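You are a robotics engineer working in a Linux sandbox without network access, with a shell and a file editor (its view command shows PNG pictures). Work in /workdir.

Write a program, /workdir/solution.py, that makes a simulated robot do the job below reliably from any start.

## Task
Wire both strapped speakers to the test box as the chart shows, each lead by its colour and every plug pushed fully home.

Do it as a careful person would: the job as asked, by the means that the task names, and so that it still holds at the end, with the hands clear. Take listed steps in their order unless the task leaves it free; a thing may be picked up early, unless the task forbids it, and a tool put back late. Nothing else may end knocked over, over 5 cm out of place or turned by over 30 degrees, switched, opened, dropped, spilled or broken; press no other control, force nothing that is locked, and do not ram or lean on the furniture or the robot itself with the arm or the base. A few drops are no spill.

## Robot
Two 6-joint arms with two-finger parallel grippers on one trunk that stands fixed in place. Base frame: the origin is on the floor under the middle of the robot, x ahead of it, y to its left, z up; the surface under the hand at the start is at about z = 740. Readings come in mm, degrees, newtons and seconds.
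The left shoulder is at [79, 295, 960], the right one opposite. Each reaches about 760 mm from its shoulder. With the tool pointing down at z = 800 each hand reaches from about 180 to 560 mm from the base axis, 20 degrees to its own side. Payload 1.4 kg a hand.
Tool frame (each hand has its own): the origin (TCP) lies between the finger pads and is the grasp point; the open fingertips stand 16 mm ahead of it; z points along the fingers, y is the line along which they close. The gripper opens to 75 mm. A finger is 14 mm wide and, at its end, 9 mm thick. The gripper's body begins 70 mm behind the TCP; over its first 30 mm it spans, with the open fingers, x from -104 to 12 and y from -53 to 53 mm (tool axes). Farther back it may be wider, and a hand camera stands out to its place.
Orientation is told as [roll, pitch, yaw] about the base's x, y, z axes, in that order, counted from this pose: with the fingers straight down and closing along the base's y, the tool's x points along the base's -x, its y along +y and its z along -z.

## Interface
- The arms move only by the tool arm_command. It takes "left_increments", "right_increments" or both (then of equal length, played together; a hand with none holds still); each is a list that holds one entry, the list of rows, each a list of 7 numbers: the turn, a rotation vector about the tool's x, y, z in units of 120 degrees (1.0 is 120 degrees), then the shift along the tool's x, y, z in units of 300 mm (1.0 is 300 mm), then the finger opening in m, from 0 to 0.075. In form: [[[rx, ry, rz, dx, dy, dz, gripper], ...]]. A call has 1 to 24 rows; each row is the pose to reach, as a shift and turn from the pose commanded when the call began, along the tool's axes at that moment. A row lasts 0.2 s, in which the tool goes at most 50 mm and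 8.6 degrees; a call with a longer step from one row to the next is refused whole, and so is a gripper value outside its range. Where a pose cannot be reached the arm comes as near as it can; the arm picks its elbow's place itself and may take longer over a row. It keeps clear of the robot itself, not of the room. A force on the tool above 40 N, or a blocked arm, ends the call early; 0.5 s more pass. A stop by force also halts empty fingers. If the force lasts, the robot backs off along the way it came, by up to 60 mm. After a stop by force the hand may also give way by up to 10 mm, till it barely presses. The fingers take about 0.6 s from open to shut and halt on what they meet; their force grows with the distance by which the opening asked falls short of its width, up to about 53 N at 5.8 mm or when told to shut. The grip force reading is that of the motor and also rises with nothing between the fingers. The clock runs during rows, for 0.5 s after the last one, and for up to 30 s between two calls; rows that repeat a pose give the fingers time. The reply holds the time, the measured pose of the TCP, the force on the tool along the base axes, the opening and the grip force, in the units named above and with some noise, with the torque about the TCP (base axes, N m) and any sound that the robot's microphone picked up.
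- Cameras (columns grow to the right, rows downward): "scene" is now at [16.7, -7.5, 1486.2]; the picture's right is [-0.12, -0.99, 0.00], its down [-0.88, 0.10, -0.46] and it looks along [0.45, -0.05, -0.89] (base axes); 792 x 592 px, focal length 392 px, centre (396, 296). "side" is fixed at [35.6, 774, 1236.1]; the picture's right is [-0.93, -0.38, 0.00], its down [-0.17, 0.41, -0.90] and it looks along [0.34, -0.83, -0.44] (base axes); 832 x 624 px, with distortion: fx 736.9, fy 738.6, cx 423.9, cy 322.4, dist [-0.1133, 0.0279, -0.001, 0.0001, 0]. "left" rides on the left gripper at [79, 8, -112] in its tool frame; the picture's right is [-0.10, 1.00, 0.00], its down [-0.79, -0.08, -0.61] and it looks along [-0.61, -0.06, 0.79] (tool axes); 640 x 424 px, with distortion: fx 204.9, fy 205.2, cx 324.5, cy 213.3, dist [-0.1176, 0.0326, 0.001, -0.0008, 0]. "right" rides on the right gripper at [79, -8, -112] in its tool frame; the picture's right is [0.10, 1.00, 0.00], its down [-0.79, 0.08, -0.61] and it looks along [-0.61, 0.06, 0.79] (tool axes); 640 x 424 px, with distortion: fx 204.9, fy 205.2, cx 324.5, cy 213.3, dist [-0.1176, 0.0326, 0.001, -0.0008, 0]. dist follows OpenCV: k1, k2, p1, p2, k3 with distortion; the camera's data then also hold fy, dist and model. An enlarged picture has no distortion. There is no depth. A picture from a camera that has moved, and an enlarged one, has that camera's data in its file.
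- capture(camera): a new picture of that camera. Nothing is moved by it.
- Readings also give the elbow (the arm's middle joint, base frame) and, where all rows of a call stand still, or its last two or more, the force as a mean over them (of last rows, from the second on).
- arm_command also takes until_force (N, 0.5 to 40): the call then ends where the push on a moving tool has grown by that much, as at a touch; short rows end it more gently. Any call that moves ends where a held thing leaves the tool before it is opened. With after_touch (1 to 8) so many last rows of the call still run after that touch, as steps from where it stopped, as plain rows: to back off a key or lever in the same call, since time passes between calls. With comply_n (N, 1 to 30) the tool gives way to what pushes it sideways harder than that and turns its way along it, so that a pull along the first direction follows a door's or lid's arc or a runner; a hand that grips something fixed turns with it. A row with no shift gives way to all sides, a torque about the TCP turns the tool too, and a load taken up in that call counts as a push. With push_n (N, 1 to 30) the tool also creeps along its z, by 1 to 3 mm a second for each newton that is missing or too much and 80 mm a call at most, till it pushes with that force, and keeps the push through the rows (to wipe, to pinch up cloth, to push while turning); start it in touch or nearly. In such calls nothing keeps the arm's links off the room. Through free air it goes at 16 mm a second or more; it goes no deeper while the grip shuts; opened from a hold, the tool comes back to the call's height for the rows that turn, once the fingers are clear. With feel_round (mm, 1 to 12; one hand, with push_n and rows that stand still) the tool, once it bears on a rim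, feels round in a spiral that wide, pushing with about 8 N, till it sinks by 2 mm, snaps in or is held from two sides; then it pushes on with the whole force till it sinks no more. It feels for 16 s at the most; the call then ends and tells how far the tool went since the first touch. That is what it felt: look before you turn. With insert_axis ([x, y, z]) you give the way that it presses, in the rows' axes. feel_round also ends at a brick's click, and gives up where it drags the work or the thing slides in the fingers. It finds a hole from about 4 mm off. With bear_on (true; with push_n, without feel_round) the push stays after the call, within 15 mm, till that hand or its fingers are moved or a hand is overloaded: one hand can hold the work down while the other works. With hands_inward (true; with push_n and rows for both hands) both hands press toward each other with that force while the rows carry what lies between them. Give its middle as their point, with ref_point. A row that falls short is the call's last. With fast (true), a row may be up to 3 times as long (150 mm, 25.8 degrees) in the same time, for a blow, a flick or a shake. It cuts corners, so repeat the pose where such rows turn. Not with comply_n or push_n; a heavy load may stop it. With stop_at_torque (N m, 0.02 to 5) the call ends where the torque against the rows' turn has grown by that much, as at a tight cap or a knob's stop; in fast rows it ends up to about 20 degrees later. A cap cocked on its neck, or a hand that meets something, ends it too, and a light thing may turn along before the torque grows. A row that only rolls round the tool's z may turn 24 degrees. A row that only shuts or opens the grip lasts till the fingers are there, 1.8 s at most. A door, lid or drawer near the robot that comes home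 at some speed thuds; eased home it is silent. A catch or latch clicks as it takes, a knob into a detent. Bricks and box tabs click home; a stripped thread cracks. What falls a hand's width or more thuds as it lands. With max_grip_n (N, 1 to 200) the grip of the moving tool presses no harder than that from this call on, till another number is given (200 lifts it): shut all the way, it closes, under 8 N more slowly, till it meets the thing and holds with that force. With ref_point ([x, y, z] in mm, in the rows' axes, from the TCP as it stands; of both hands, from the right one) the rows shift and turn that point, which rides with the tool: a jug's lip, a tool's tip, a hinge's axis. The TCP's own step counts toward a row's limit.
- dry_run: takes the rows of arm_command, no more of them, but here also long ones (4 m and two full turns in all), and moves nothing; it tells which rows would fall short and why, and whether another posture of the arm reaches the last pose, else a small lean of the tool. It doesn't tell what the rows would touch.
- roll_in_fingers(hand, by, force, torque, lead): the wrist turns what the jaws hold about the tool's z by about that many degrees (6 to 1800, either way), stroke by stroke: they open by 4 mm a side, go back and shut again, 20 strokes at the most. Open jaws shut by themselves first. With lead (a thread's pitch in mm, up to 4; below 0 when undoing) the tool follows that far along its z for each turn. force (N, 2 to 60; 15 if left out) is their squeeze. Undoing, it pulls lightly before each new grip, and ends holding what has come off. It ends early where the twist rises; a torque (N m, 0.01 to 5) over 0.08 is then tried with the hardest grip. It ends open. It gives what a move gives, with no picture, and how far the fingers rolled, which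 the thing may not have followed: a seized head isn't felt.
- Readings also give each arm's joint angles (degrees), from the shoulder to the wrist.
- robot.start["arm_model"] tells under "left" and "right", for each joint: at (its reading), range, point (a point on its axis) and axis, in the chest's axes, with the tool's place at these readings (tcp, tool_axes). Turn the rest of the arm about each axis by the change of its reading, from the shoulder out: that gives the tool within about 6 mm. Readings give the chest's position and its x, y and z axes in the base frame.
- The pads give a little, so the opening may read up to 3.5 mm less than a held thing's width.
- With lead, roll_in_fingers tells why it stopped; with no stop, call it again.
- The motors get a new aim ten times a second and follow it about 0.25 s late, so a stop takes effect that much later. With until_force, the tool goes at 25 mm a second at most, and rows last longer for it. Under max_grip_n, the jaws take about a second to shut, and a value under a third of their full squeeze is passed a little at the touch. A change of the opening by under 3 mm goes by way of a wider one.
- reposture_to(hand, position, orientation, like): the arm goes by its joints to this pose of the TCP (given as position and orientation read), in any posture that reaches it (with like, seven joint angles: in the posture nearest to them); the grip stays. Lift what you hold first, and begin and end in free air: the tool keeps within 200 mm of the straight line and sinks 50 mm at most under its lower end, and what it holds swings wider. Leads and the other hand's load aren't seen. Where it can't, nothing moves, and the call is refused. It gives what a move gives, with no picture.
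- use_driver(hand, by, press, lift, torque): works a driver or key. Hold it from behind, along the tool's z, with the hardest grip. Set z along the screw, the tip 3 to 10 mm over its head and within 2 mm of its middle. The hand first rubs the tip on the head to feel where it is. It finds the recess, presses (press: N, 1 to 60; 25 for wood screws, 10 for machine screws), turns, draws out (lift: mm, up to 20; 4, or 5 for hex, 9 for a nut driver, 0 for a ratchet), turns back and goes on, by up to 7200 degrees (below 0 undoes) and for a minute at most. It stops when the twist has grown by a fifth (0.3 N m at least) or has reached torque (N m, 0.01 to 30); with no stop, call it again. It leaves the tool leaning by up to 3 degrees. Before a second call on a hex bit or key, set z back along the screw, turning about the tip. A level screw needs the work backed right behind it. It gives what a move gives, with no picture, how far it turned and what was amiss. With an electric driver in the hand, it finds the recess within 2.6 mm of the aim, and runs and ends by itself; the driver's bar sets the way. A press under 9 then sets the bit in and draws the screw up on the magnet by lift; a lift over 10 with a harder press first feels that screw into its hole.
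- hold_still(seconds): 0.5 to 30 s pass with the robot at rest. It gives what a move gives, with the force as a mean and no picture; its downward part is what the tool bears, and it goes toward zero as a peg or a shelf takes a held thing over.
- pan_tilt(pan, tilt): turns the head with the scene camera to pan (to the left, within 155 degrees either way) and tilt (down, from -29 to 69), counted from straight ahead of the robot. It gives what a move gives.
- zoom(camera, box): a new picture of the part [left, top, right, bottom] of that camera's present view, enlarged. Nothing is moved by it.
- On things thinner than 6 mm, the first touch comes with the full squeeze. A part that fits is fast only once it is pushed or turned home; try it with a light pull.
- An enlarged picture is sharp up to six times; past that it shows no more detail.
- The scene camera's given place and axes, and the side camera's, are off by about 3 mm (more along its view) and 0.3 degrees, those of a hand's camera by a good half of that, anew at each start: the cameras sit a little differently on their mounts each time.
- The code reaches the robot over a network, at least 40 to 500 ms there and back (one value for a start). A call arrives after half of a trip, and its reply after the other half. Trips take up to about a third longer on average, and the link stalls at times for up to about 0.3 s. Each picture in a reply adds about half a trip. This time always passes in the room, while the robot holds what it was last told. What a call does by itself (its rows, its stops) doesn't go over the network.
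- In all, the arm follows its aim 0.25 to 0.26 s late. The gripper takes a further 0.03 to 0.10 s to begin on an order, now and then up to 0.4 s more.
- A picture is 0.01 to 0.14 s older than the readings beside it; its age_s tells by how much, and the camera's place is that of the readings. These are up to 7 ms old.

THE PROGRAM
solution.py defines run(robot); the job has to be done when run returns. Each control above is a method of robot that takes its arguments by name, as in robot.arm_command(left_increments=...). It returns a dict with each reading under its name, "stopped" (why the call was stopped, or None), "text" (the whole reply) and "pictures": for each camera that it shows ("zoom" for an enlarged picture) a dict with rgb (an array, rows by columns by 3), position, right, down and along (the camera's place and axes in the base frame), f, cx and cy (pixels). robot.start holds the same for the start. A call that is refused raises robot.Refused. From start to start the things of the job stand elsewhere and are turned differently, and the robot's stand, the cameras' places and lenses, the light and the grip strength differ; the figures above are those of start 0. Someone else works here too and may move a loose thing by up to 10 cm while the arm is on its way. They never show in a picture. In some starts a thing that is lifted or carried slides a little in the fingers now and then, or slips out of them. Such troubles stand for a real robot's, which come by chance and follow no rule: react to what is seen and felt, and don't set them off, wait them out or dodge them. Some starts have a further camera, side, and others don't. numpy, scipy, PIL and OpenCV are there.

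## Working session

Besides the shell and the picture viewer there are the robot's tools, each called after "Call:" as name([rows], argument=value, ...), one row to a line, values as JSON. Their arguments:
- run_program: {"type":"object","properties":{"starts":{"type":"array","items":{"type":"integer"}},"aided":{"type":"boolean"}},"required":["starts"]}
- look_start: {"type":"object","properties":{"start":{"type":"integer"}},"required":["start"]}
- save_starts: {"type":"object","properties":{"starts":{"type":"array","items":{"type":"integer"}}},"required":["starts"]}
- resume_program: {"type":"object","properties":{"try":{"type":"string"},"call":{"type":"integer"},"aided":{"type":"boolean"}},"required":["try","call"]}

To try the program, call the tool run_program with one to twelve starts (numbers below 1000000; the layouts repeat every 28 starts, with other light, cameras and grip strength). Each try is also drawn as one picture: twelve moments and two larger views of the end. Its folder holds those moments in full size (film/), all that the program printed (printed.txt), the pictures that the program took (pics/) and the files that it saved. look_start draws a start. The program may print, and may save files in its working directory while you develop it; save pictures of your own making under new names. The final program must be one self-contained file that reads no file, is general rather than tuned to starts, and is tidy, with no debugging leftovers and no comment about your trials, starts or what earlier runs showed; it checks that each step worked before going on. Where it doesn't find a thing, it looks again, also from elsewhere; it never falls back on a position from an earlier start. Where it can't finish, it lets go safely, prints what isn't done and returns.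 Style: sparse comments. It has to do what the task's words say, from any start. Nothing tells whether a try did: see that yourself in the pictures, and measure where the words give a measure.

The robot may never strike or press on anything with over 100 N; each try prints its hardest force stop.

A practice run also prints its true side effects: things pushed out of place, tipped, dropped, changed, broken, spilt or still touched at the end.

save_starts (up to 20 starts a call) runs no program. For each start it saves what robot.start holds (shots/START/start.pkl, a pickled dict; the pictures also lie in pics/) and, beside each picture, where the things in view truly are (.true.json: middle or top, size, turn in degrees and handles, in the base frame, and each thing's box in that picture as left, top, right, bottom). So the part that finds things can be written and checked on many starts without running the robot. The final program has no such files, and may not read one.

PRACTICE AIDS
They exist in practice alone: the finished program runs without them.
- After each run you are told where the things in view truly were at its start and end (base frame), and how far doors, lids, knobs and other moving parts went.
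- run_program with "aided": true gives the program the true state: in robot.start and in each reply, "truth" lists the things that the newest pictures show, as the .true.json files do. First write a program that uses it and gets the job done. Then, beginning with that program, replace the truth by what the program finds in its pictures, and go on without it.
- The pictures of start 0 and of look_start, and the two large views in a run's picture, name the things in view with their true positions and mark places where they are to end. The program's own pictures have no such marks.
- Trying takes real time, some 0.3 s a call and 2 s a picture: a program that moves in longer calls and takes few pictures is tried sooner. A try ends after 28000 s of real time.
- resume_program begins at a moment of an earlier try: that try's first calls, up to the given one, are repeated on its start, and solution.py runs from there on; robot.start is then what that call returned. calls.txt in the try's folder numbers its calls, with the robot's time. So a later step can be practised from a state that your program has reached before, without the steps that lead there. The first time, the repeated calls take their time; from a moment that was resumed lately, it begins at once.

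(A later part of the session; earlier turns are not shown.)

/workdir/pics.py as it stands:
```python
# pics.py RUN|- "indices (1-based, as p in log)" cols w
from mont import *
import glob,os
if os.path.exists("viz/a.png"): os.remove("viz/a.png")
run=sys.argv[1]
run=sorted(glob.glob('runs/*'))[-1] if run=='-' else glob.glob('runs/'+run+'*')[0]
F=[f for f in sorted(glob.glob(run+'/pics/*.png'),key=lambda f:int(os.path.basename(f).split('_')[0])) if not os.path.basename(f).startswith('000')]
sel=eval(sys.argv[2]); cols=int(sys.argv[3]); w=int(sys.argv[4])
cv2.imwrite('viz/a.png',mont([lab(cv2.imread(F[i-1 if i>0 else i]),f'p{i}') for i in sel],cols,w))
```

View /workdir/viz/a.png

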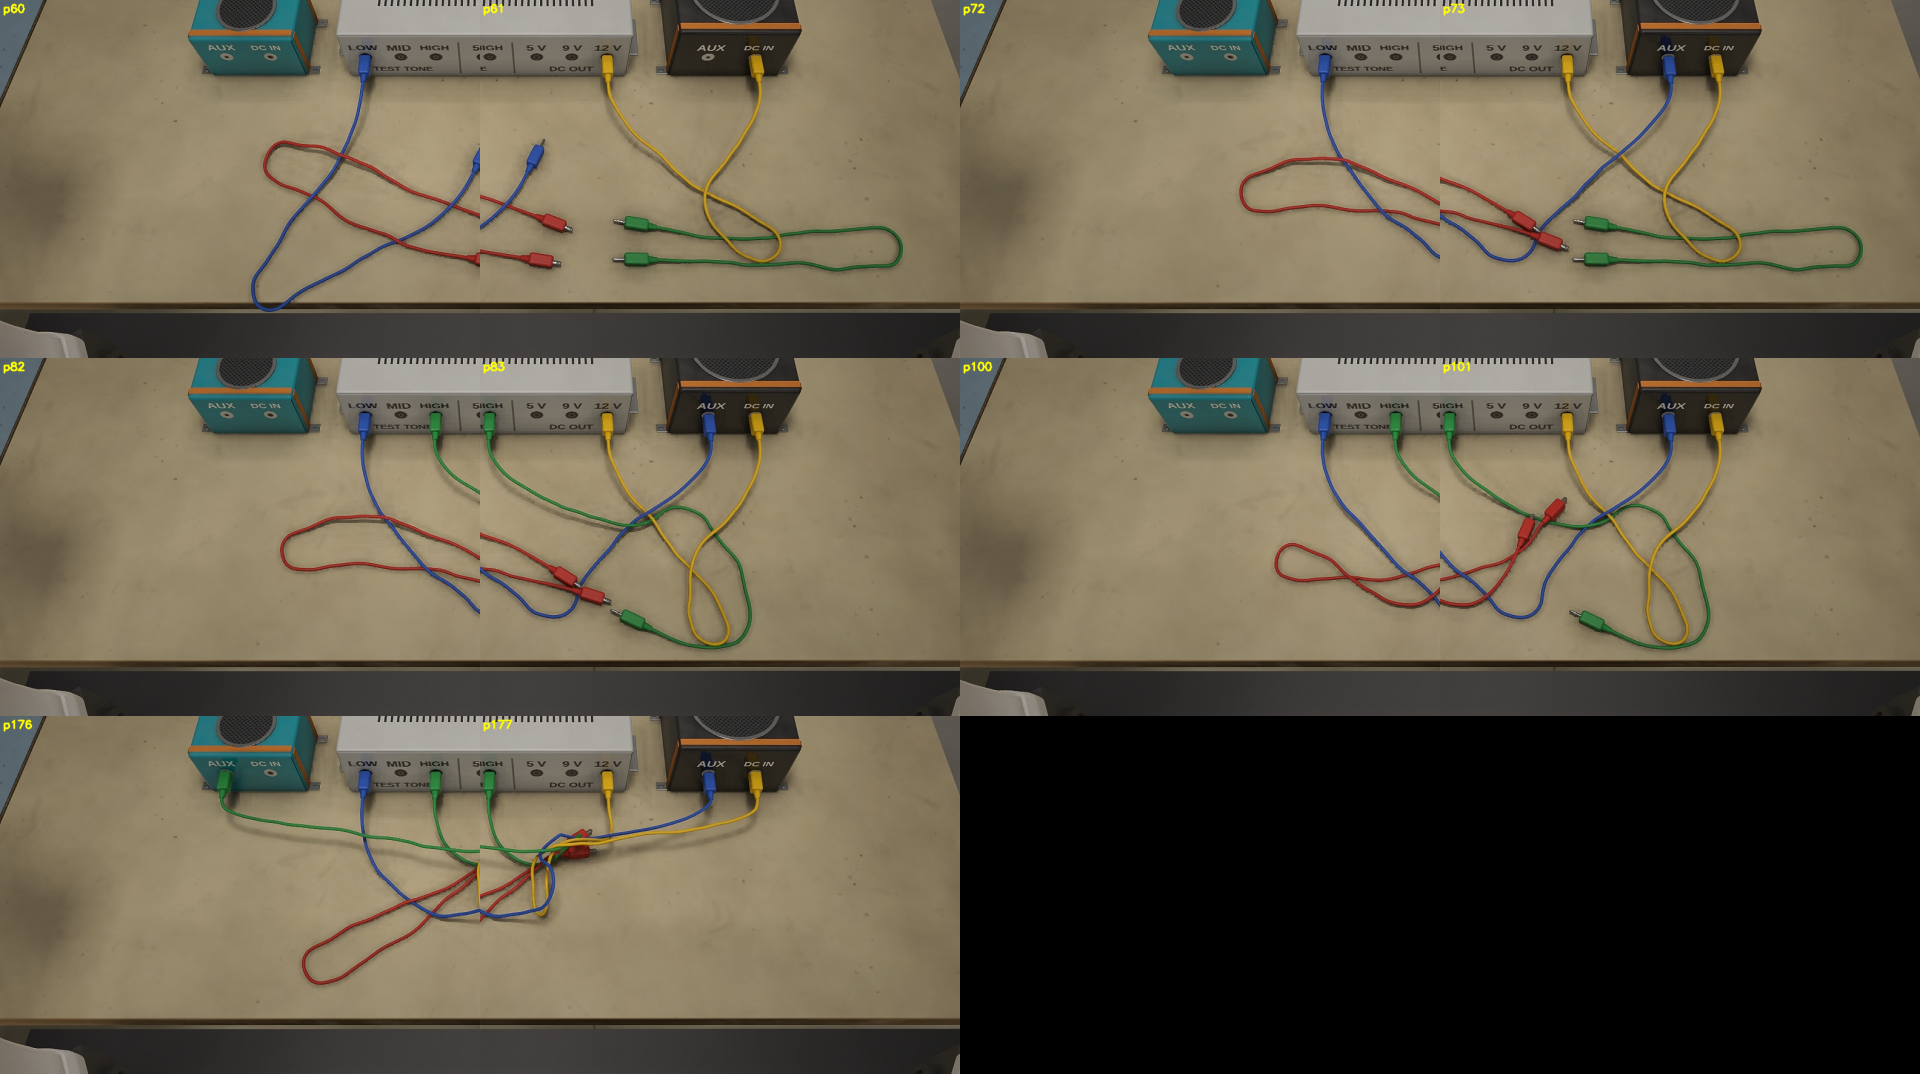

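```bash
cd /workdir; awk '/^\[29[5-9] |^\[30[0-3] |^\[31[2-9] |^\[32[0-6] |^\[46[2-9] |^\[47[0-5] /' runs/018_start0/log.txt | sed 's/  */ /g' | cut -c1-170; python pics.py 018_start0 "[84,85,88,89,90,92,136,138]" 4 450
```

```text
[295 p83] PLAN green [243.8 -91.3 747. ] ypr[63.5 -0. -0. ] right Grip(tilt=23, roll=0, swing=0, opening=34, aside=0, ahead=-2) None [339.8 -20. 747. ] ypr[-20. -0. 0.]
[296 p83] mv r [240.4 -96.6 859.1] ypr[63.5 22.9 0.1] lag [ 0.09 -0.7 0.65 -0.66 0.4 0.17] F [4.7, 1.8, 0.9] w 33.7 
[297 p84] plug [ 1.3 1.5 -1.2] ypr[0.7 1.2 1. ] 0.98 [np.float32(0.89)]
[298 p84] mv r [238.5 -96.8 786.7] ypr[64.2 22.8 0. ] lag [ 0.12 0.72 0.28 -0.59 0.03 -0.37] F [0.0, -1.0, 3.8] w 33.7 
[299 p85] plug [ 1.1 0.9 -0.5] ypr[-1. 3.3 2.1] 0.97 [np.float32(0.93)]
[300 p85] mv r [238.1 -94.6 771.3] ypr[63.4 22.7 0. ] lag [ 0. 0.65 0.36 -0.78 0.28 0.31] F [-0.9, -2.3, 4.4] w 33.7 
[301 p85] mv r [240.1 -92.6 771. ] ypr[63.2 23.3 -0.1] lag [-0.32 0.05 0.06 -0.14 -0.06 0.14] F [3.7, 2.6, 0.0] w 33.7 
[302 p85] mv r [239.3 -95.1 770.9] ypr[63.1 22.8 0.1] lag [-0.18 -0.81 -0.12 0.4 -0.21 -0.26] F [1.7, 2.2, -3.5] w 33.7 
[303 p85] mv r [239.8 -92.9 762.6] ypr[63.4 23.4 -0.1] lag [-0. 0. 0. -0. -0. -0.] F [0.5, -1.5, 1.7] w 33.9 stopped in row 2 (right hand): the force on the tool passed i
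[303 p85] TROUBLE the right arm was stopped: stopped in row 2 (right hand): the force on the tool passed its limit at 40 N (the readings are from after the stop); the com
[312 p87] PLAN green [243.8 -91.2 747. ] ypr[63.5 -0. -0. ] right Grip(tilt=23, roll=0, swing=0, opening=34, aside=0, ahead=-9) None [339.8 -20. 747. ] ypr[-20. -0. 0.]
[313 p87] mv r [ 238.4 -104. 858.7] ypr[63.7 22.7 0. ] lag [ 0.4 -0.86 0.72 -0.72 0.44 0.65] F [5.7, 1.8, 0.8] w 33.3 
[314 p88] plug [ 1.9 0.9 -1.8] ypr[ 0.9 -0.4 0.8] 1.0 [np.float32(0.86)]
[315 p88] mv r [ 235.6 -101.8 786.5] ypr[64.5 23.1 0. ] lag [ 0.11 0.85 0.25 -0.45 -0.2 -0.51] F [2.2, -0.3, 4.6] w 33.3 
[316 p89] plug [ 1.3 1.5 -0.4] ypr[-0.9 3.6 1.8] 0.98 [np.float32(0.93)]
[317 p89] mv r [ 234.7 -101. 769.4] ypr[63.6 22.5 0.1] lag [ 0.05 0.49 0.24 -0.42 0.32 0.34] F [0.5, -3.4, 3.2] w 33.3 
[318 p89] mv r [ 237.2 -100. 770.3] ypr[63.2 22.8 0. ] lag [-0.12 -0.96 -0.3 -0.26 0.11 0.18] F [0.3, -0.4, -0.2] w 33.3 
[319 p89] mv r [236.8 -98.1 772.1] ypr[63.6 23.2 0. ] lag [ 0.05 -0.89 0.25 0. -0.21 -0.35] F [2.3, 0.6, -2.4] w 33.3 
[320 p89] mv r [236.5 -99.2 762. ] ypr[63.3 23.1 0.2] lag [-0.16 2.09 0.61 -2.04 0.31 -0.48] F [-2.0, -5.3, 17.3] w 33.3 
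[321 p90] plug low [-0.9 -1.5 -4.5] ypr[-0.5 2.4 -0.6] 0.88
[322 p90] mv r [236.8 -99.8 761.8] ypr[63. 23.1 0.3] lag [-0.17 3.21 0.87 -3.43 0.76 0.46] F [-3.3, -5.0, 23.2] w 33.3 
[323 p91] plug low [-1.1 -1.5 -4.3] ypr[-0.4 2.3 -0.9] 0.9
[324 p91] mv r [ 237.2 -100.3 761.3] ypr[62.5 23.1 0.6] lag [ 0.01 4.11 1.26 -4.81 1.38 0.44] F [-4.1, -5.2, 31.2] w 33.3 
[325 p92] plug low [-1.7 -1.4 -3.7] ypr[ 0.1 1.2 -0. ] 0.9
[326 p92] mv r [236.9 -98.3 762.5] ypr[62.5 23.4 0.9] lag [-0. 0. -0. 0. -0. -0.] F [-0.4, 0.4, 1.3] w 17.0 stopped in row 1 (right hand): the force on the tool passed it
[326 p92] TROUBLE the fingers shut to 17.0 mm, not on the green plug
[462 p133] PLAN green [236.3 -85.9 747. ] ypr[64.1 -0. 0. ] right Grip(tilt=23, roll=0, swing=0, opening=34, aside=0, ahead=-9) None [ 309.8 -110. 747. ] ypr[-60. -0. 0.]
[463 p133] mv r [231. -97.7 859.1] ypr[64.1 23.2 0. ] lag [ 0.28 -0.61 0.51 -0.31 0.45 0.33] F [3.6, 1.2, 0.9] w 34.2 
[464 p134] plug [ 1.7 1. -1.3] ypr[0. 1.5 1. ] 0.99 [np.float32(0.88)]
[465 p134] mv r [229.6 -96.9 787. ] ypr[64.1 22.9 0.1] lag [ 0.33 0.6 0.45 -0.51 0.54 0.37] F [0.2, -0.4, 4.0] w 34.2 
[466 p135] plug [-0.2 0.9 0.7] ypr[-0.4 1.8 1. ] 0.96 [np.float32(0.93)]
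[467 p135] mv r [228.1 -97.3 772. ] ypr[63.9 22.8 0. ] lag [ 0.31 0.51 0.24 -0.46 0.55 0.53] F [-0.6, -0.9, 5.3] w 34.2 
[468 p135] mv r [229.7 -96.1 772.9] ypr[63.8 23. -0.1] lag [ 0.25 0.08 -0.35 -0.29 0.5 0.64] F [2.3, 0.2, 0.2] w 34.2 
[469 p135] mv r [229.1 -95.9 762.5] ypr[63.6 22.7 -0.1] lag [ 0.08 1.73 0.84 -2.16 0.05 0.39] F [-0.3, -4.2, 15.1] w 33.9 
[470 p136] plug low [ 0.7 0. -4.1] ypr[ 1.3 1.8 -0.1] 0.83
[471 p136] mv r [229.4 -96.2 761.7] ypr[64.2 23.2 0.5] lag [ 0.2 2.75 0.77 -3.05 0.1 -0.56] F [-3.7, -4.4, 20.3] w 34.0 
[472 p137] plug low [ 0.7 -0.1 -4.2] ypr[-0.1 1.5 -0.7] 0.85
[473 p137] mv r [229. -95.9 761.5] ypr[64. 23.1 0.5] lag [ 0.47 3.89 0.79 -4.32 0.85 0.25] F [-2.9, -7.6, 29.2] w 34.0 
[474 p138] plug low [ 0.8 -0.2 -4.1] ypr[ 0.3 1.2 -0.5] 0.82
[475 p138] mv r [227.1 -94.7 762.9] ypr[64. 23.2 1.2] lag [ 0. -0. -0. 0. 0. 0.] F [1.9, 1.1, -0.5] w 26.0 stopped in row 1 (right hand): the force on the tool passed its
[475 p138] TROUBLE the fingers shut to 26.0 mm, not on the green plug
```

View /workdir/viz/a.png

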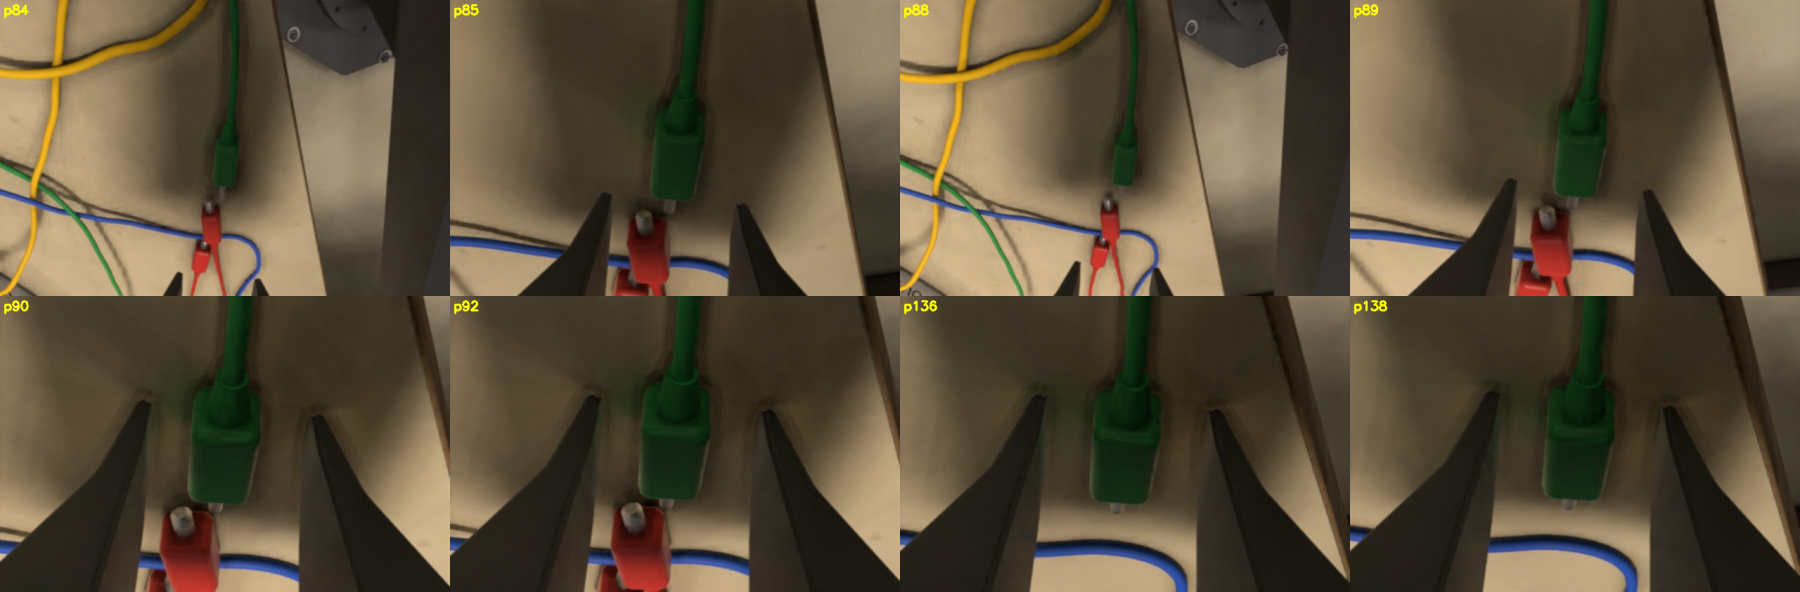

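```bash
cd /workdir && wc -l src/*.py && cat src/a_geom.py src/b_bench.py
```

```text
  133 src/a_geom.py
  180 src/b_bench.py
  183 src/c_plug.py
  216 src/d_arm.py
  110 src/e_grip.py
  449 src/f_task.py
    9 src/y_run.py
   44 src/z_dev.py
 1324 total
"""Wire two speakers to a test box as the chart shows.

Lengths are in mm, angles in degrees, places in the robot's base frame.
"""
import functools
import itertools
from dataclasses import dataclass, replace

import cv2
import numpy as np
from scipy import ndimage
from scipy.optimize import least_squares
from scipy.spatial import ConvexHull
from scipy.spatial.transform import Rotation

UP = np.array([0.0, 0.0, 1.0])
TOOL_DOWN = np.diag([-1.0, 1.0, -1.0])


# ---------------------------------------------------------------- geometry

def turn(vector):
    return cv2.Rodrigues(np.radians(np.asarray(vector, float)))[0]


def turn_vector(matrix):
    return Rotation.from_matrix(matrix).as_rotvec(degrees=True)


def frame(yaw, rise=0.0, roll=0.0):
    """Axes (ahead, left, up) of a thing that points along yaw and rises by rise."""
    return Rotation.from_euler("ZYX", [yaw, -rise, roll], degrees=True).as_matrix()


def heading(vector):
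    return float(np.degrees(np.arctan2(vector[1], vector[0])))


def wrap(angle):
    return (angle + 180.0) % 360.0 - 180.0


def unit(vector):
    return vector / np.linalg.norm(vector, axis=-1, keepdims=True)


def circle(count):
    angles = np.arange(count) * 2 * np.pi / count
    return np.stack([np.cos(angles), np.sin(angles)], -1)


class Pose:
    """A place p with axes R; a * b chains two poses, a(x) maps points."""

    def __init__(self, p=(0, 0, 0), R=np.eye(3)):
        self.p = np.array(p, float)
        self.R = np.array(R, float)

    def __call__(self, points):
        return np.asarray(points, float) @ self.R.T + self.p

    def __mul__(self, other):
        return Pose(self(other.p), self.R @ other.R)

    def inverse(self):
        return Pose(-self.R.T @ self.p, self.R.T)

    def shifted(self, offset):
        return Pose(self.p + offset, self.R)

    def nudged(self, step):
        """Shifted by step[:3] and turned by step[3:], both along its own axes."""
        return self * Pose(step[:3], turn(step[3:]))

    def toward(self, other, share):
        return Pose(self.p + share * (other.p - self.p),
                    self.R @ turn(share * turn_vector(self.R.T @ other.R)))

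    def gap(self, other):
        return np.linalg.norm(other.p - self.p), np.linalg.norm(turn_vector(self.R.T @ other.R))


class View:
    """A picture with its camera model."""

    def __init__(self, data):
        self.rgb = np.asarray(data["rgb"], np.float32)
        self.size = np.array(self.rgb.shape[1::-1], float)
        axes = np.stack([data["right"], data["down"], data["along"]], 1)
        self.pose = Pose(data["position"], Rotation.from_matrix(axes).as_matrix())
        self.f = np.array([data["f"], data.get("fy", data["f"])], float)
        self.c = np.array([data["cx"], data["cy"]], float)
        self.dist = data.get("dist")

    def project(self, points):
        local = (np.asarray(points, float) - self.pose.p) @ self.pose.R
        n = local[..., :2] / np.maximum(local[..., 2:], 1e-3)
        if self.dist is not None:
            k1, k2, p1, p2, k3 = self.dist
            u, v = n[..., 0], n[..., 1]
            r = np.minimum(u * u + v * v, 25.0)
            gain = 1 + r * (k1 + r * (k2 + r * k3))
            n = np.stack([u * gain + 2 * p1 * u * v + p2 * (r + 2 * u * u),
                          v * gain + p1 * (r + 2 * v * v) + 2 * p2 * u * v], -1)
        return n * self.f + self.c

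    def inside(self, pixels, margin=0.0):
        return np.all((pixels >= margin) & (pixels <= self.size - 1 - margin), -1)

    def box_around(self, points):
        pixels = self.project(points)
        low, high = np.maximum(pixels.min(0), 0), np.minimum(pixels.max(0), self.size)
        return [int(round(v)) for v in (*low, *high)]

    def box_at(self, point, times):
        half = self.size / times / 2
        middle = np.clip(self.project(point), half, self.size - half)
        return [int(round(v)) for v in (*(middle - half), *(middle + half))]


def sample(image, pixels):
    """Bilinear values of an image at pixels of any shape."""
    flat = np.clip(pixels, -10, 5000).astype(np.float32).reshape(-1, 2)
    padded = np.resize(flat, (-(-len(flat) // 512), 512, 2))
    values = cv2.remap(image, padded, None, cv2.INTER_LINEAR, borderMode=cv2.BORDER_REPLICATE)
    tail = image.shape[2:]
    return values.reshape(-1, *tail)[:len(flat)].reshape(pixels.shape[:-1] + tail)


def grid(first, second, third):
    return np.squeeze(np.stack(np.meshgrid(first, second, third, indexing="ij"), -1).astype(float))


# ---------------------------------------------------------------- sockets

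TABLE_Z = 740.0
SOCKET_HEIGHT = 47.5
DISC_RADIUS = 8.0
SOCKETS = ["teal AUX", "teal DC IN", "LOW", "MID", "HIGH", "5 V", "9 V", "12 V",
           "black AUX", "black DC IN"]
BOX_SOCKETS = np.array([120.0, 75.0, 30.0, -30.0, -75.0, -120.0])
DISC_SIGN = np.array([1, 1, -1, -1, -1, -1, -1, -1, 1, 1])


def disc_contrast(view, centres, axes, rank=2):
    """How well each centre fits a light (first result) or a dark socket disc."""
    grey = view.rgb.mean(2)
    ring = circle(12) @ axes[:, 1:].T
    inner = sample(grey, view.project(centres[..., None, :] + 5.8 * ring))
    outer = sample(grey, view.project(centres[..., None, :] + 10.2 * ring))
    contrast = np.sort((inner - outer) / (inner + outer + 8), -1)
    seen = view.inside(view.project(centres), 3)
    return {1: np.clip(contrast[..., rank], 0, 0.2) * seen,
            -1: np.clip(-contrast[..., -1 - rank], 0, 0.2) * seen}


def fit_disc(view, centre, axes, sign, reach=2.5, least=0.6):
    """Centre and radius of a socket's disc in the given plane, from its rim."""
    grey = cv2.GaussianBlur(view.rgb.mean(2), (0, 0), 0.7)
    spokes = circle(48)
    shape = np.array([0, 0, DISC_RADIUS, 0, 0], float)
    basis = np.c_[spokes, np.ones(48), spokes[:, 0] ** 2 - spokes[:, 1] ** 2, 2 * spokes.prod(1)]
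    for span in (reach, 1.3):
        centre = centre + axes[:, 1:] @ shape[:2]
        shape[:2] = 0
        radii = (basis @ shape)[:, None] + np.arange(-span, span + 0.01, 0.1)
        pixels = view.project(centre + (radii[..., None] * spokes[:, None]) @ axes[:, 1:].T)
        profile = sample(grey, pixels)
        slope = -sign * ndimage.gaussian_filter1d(profile, 2.0, axis=1, order=1)
        best = slope.argmax(1)
        near = np.abs(np.arange(radii.shape[1]) - best[:, None]) <= 5
        weight = np.maximum(slope - 0.5 * slope.max(1, keepdims=True), 1e-6) * near
        found = (weight * radii).sum(1) / weight.sum(1)
        strength = slope.max(1) / (profile.mean(1) + 5)
        usable = (strength > max(0.012, 0.4 * np.percentile(strength, 75))) & view.inside(pixels).all(1)
        usable &= (best > 0) & (best < radii.shape[1] - 1)
        if usable.mean() < least:
            return None
        prior = np.diag([0, 0, 0.1, 0.15, 0.15])
        shape = np.array([0, 0, DISC_RADIUS, 0, 0], float)
        for scale in (2.0, 1.0, 0.5, 0.3, 0.2, 0.2):
            trust = usable / (1 + ((found - basis @ shape) / scale) ** 2)
            shape = np.linalg.lstsq(np.r_[basis * trust[:, None], prior],
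                                    np.r_[found * trust, prior[:, 2] * DISC_RADIUS], rcond=None)[0]
    share = np.mean(usable & (np.abs(found - basis @ shape) < 0.3))
    if share < least or abs(shape[2] / DISC_RADIUS - 1) > 0.2:
        return None
    return centre + axes[:, 1:] @ shape[:2], shape[2] + shape[3]


@dataclass
class Bench:
    """The row of devices: origin amid the box's sockets, x into their fronts."""
    pose: Pose
    along: np.ndarray

    def socket(self, index):
        return self.pose([0, self.along[index], 0])

    def sockets(self):
        return self.pose(np.outer(self.along, [0, 1, 0]))


def find_bench(view):
    """Find the box by its row of six dark discs, then a pair of light ones on each side."""
    level = TABLE_Z + SOCKET_HEIGHT
    xs, ys = np.arange(380.0, 660.0), np.arange(-520.0, 521.0)
    score = disc_contrast(view, grid(xs, ys, level), np.eye(3), rank=3)
    score = {sign: ndimage.maximum_filter(s, 3) + s for sign, s in score.items()}
    best = (0.0,)
    for yaw in np.arange(-20, 20.1, 0.5):
        steps = np.outer(BOX_SOCKETS, frame(yaw)[:2, 1]).round().astype(int)
        total = sum(np.roll(score[-1], -step, (0, 1)) for step in steps)
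        if total.max() > best[0]:
            best = (total.max(), yaw, np.unravel_index(total.argmax(), total.shape))
    if best[0] < 0.7:
        return None
    pose = Pose([xs[best[2][0]], ys[best[2][1]], level], frame(best[1]))
    light = ndimage.maximum_filter(score[1], (9, 1))
    pairs = []
    for side in (1, -1):
        offsets = side * np.arange(170.0, 420.0)
        places = pose(np.outer(offsets, [0, 1, 0]))
        line = sample(light.astype(np.float32), np.c_[places[:, 1] - ys[0], places[:, 0] - xs[0]])
        line = ndimage.uniform_filter1d(line, 3)
        value, start, gap = max((np.sqrt(line[i] * line[i + gap]), i, gap)
                                for gap in range(48, 70) for i in range(len(line) - gap))
        if value < 0.06:
            return None
        pairs.append(sorted(offsets[[start, start + gap]], reverse=True))
    return Bench(pose, np.r_[pairs[0], BOX_SOCKETS, pairs[1]])


def refine_bench(bench, views):
    """Fit the row to the discs' rims in enlarged pictures."""
    found = {}
    for view, index in itertools.product(views, range(len(SOCKETS))):
        guess = bench.socket(index)
        if index in found or not view.inside(view.project(guess), 25):
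            continue
        near = guess + grid(0, np.arange(-6, 6.1), np.arange(-9, 9.1)).reshape(-1, 3) @ bench.pose.R.T
        score = disc_contrast(view, near, bench.pose.R)[DISC_SIGN[index]]
        if score.max() < 0.03:
            continue
        disc = fit_disc(view, np.average(near, 0, score ** 4), bench.pose.R, DISC_SIGN[index])
        if disc:
            ray = disc[0] - view.pose.p
            found[index] = view.pose.p + ray * (guess[2] - view.pose.p[2]) / ray[2]
    box = [i for i in found if DISC_SIGN[i] < 0]
    if len(box) < 3 or len(found) < 7:
        return None
    points = np.array(list(found.values()))
    slope, offset = np.polyfit(points[:, 1], points[:, 0], 1)
    pose = Pose([offset, 0, points[0, 2]], frame(-np.degrees(np.arctan(slope))))
    places = {i: pose.inverse()(p)[1] for i, p in found.items()}
    scale, middle = np.polyfit(bench.along[box], [places[i] for i in box], 1)
    along = bench.along.copy()
    for i in set(found) - set(box):
        along[i] = (places[i] - middle) / scale
    return Bench(Pose(pose([0, middle, 0]), pose.R), along)


def match_sockets(view, bench, reach):
    """Pixels and apparent sizes of the sockets in a hand's picture, whose pose is off by up to reach."""
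    ys, zs = np.arange(-420.0, 420.0, 1.5), np.arange(-reach - 15.0, reach + 15.1, 1.5)
    plane = grid(0, ys, zs)
    score = disc_contrast(view, bench.pose(plane), bench.pose.R)
    peaks = []
    for sign, values in score.items():
        labels, count = ndimage.label(ndimage.binary_dilation(values > 0.05))
        peaks += [(sign, *plane[tuple(np.round(c).astype(int))][1:])
                  for c in ndimage.center_of_mass(values ** 2, labels, range(1, count + 1))]
    discs = [(sign, fit_disc(view, bench.pose([0, y, z]), bench.pose.R, sign)) for sign, y, z in peaks[:40]]
    discs = [(sign, *disc) for sign, disc in discs if disc]
    if not discs:
        return []
    signs = np.array([d[0] for d in discs])
    places = bench.pose.inverse()(np.array([d[1] for d in discs]))[:, 1:]
    foot = bench.pose.inverse()(view.pose.p)
    slack = reach * (1 + ((bench.along - foot[1]) / foot[0]) ** 2 * 0.6)
    offsets = places[None] - np.c_[bench.along, np.zeros(len(SOCKETS))][:, None]
    allowed = (DISC_SIGN[:, None] == signs) & (np.linalg.norm(offsets, axis=2) < slack[:, None])
    candidates = list(zip(*np.nonzero(allowed)))

    # To first order a wrong camera pose bends the row like this; keep the largest set that agrees.
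    u = (bench.along - foot[1]) / foot[0]
    zero = np.zeros_like(u)
    bend = np.stack([np.c_[u ** 0, zero, 0.7 * u, zero, 0.7 * u * u],
                     np.c_[zero, u ** 0, zero, 0.7 * u, zero]], 1) * reach / 2
    best = (-np.inf, [])
    for seed in itertools.chain(itertools.combinations(candidates, 1), itertools.combinations(candidates, 2)):
        chosen = list(seed)
        if len({i for i, _ in chosen}) < len(chosen) or len({j for _, j in chosen}) < len(chosen):
            continue
        while True:
            rows = np.concatenate([bend[i] / (1 + u[i] ** 2) for i, _ in chosen])
            seen = np.concatenate([offsets[i, j] / (1 + u[i] ** 2) for i, j in chosen])
            spread = np.linalg.inv(rows.T @ rows + np.eye(5))
            state = spread @ rows.T @ seen
            cost = np.sum((rows @ state - seen) ** 2) + state @ state
            best = max(best, (10 * len(chosen) - cost, list(chosen)))
            misses = []
            for i, j in candidates:
                if all(i != a and j != b for a, b in chosen):
                    miss = offsets[i, j] - bend[i] @ state
                    room = bend[i] @ spread @ bend[i].T + np.eye(2) * (1 + u[i] ** 2) ** 2
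                    misses.append((miss @ np.linalg.solve(room, miss), i, j))
            if not misses or min(misses)[0] > 10:
                break
            chosen.append(min(misses)[1:])
    return [(i, view.project(discs[j][1]), discs[j][2]) for i, j in best[1]]
```

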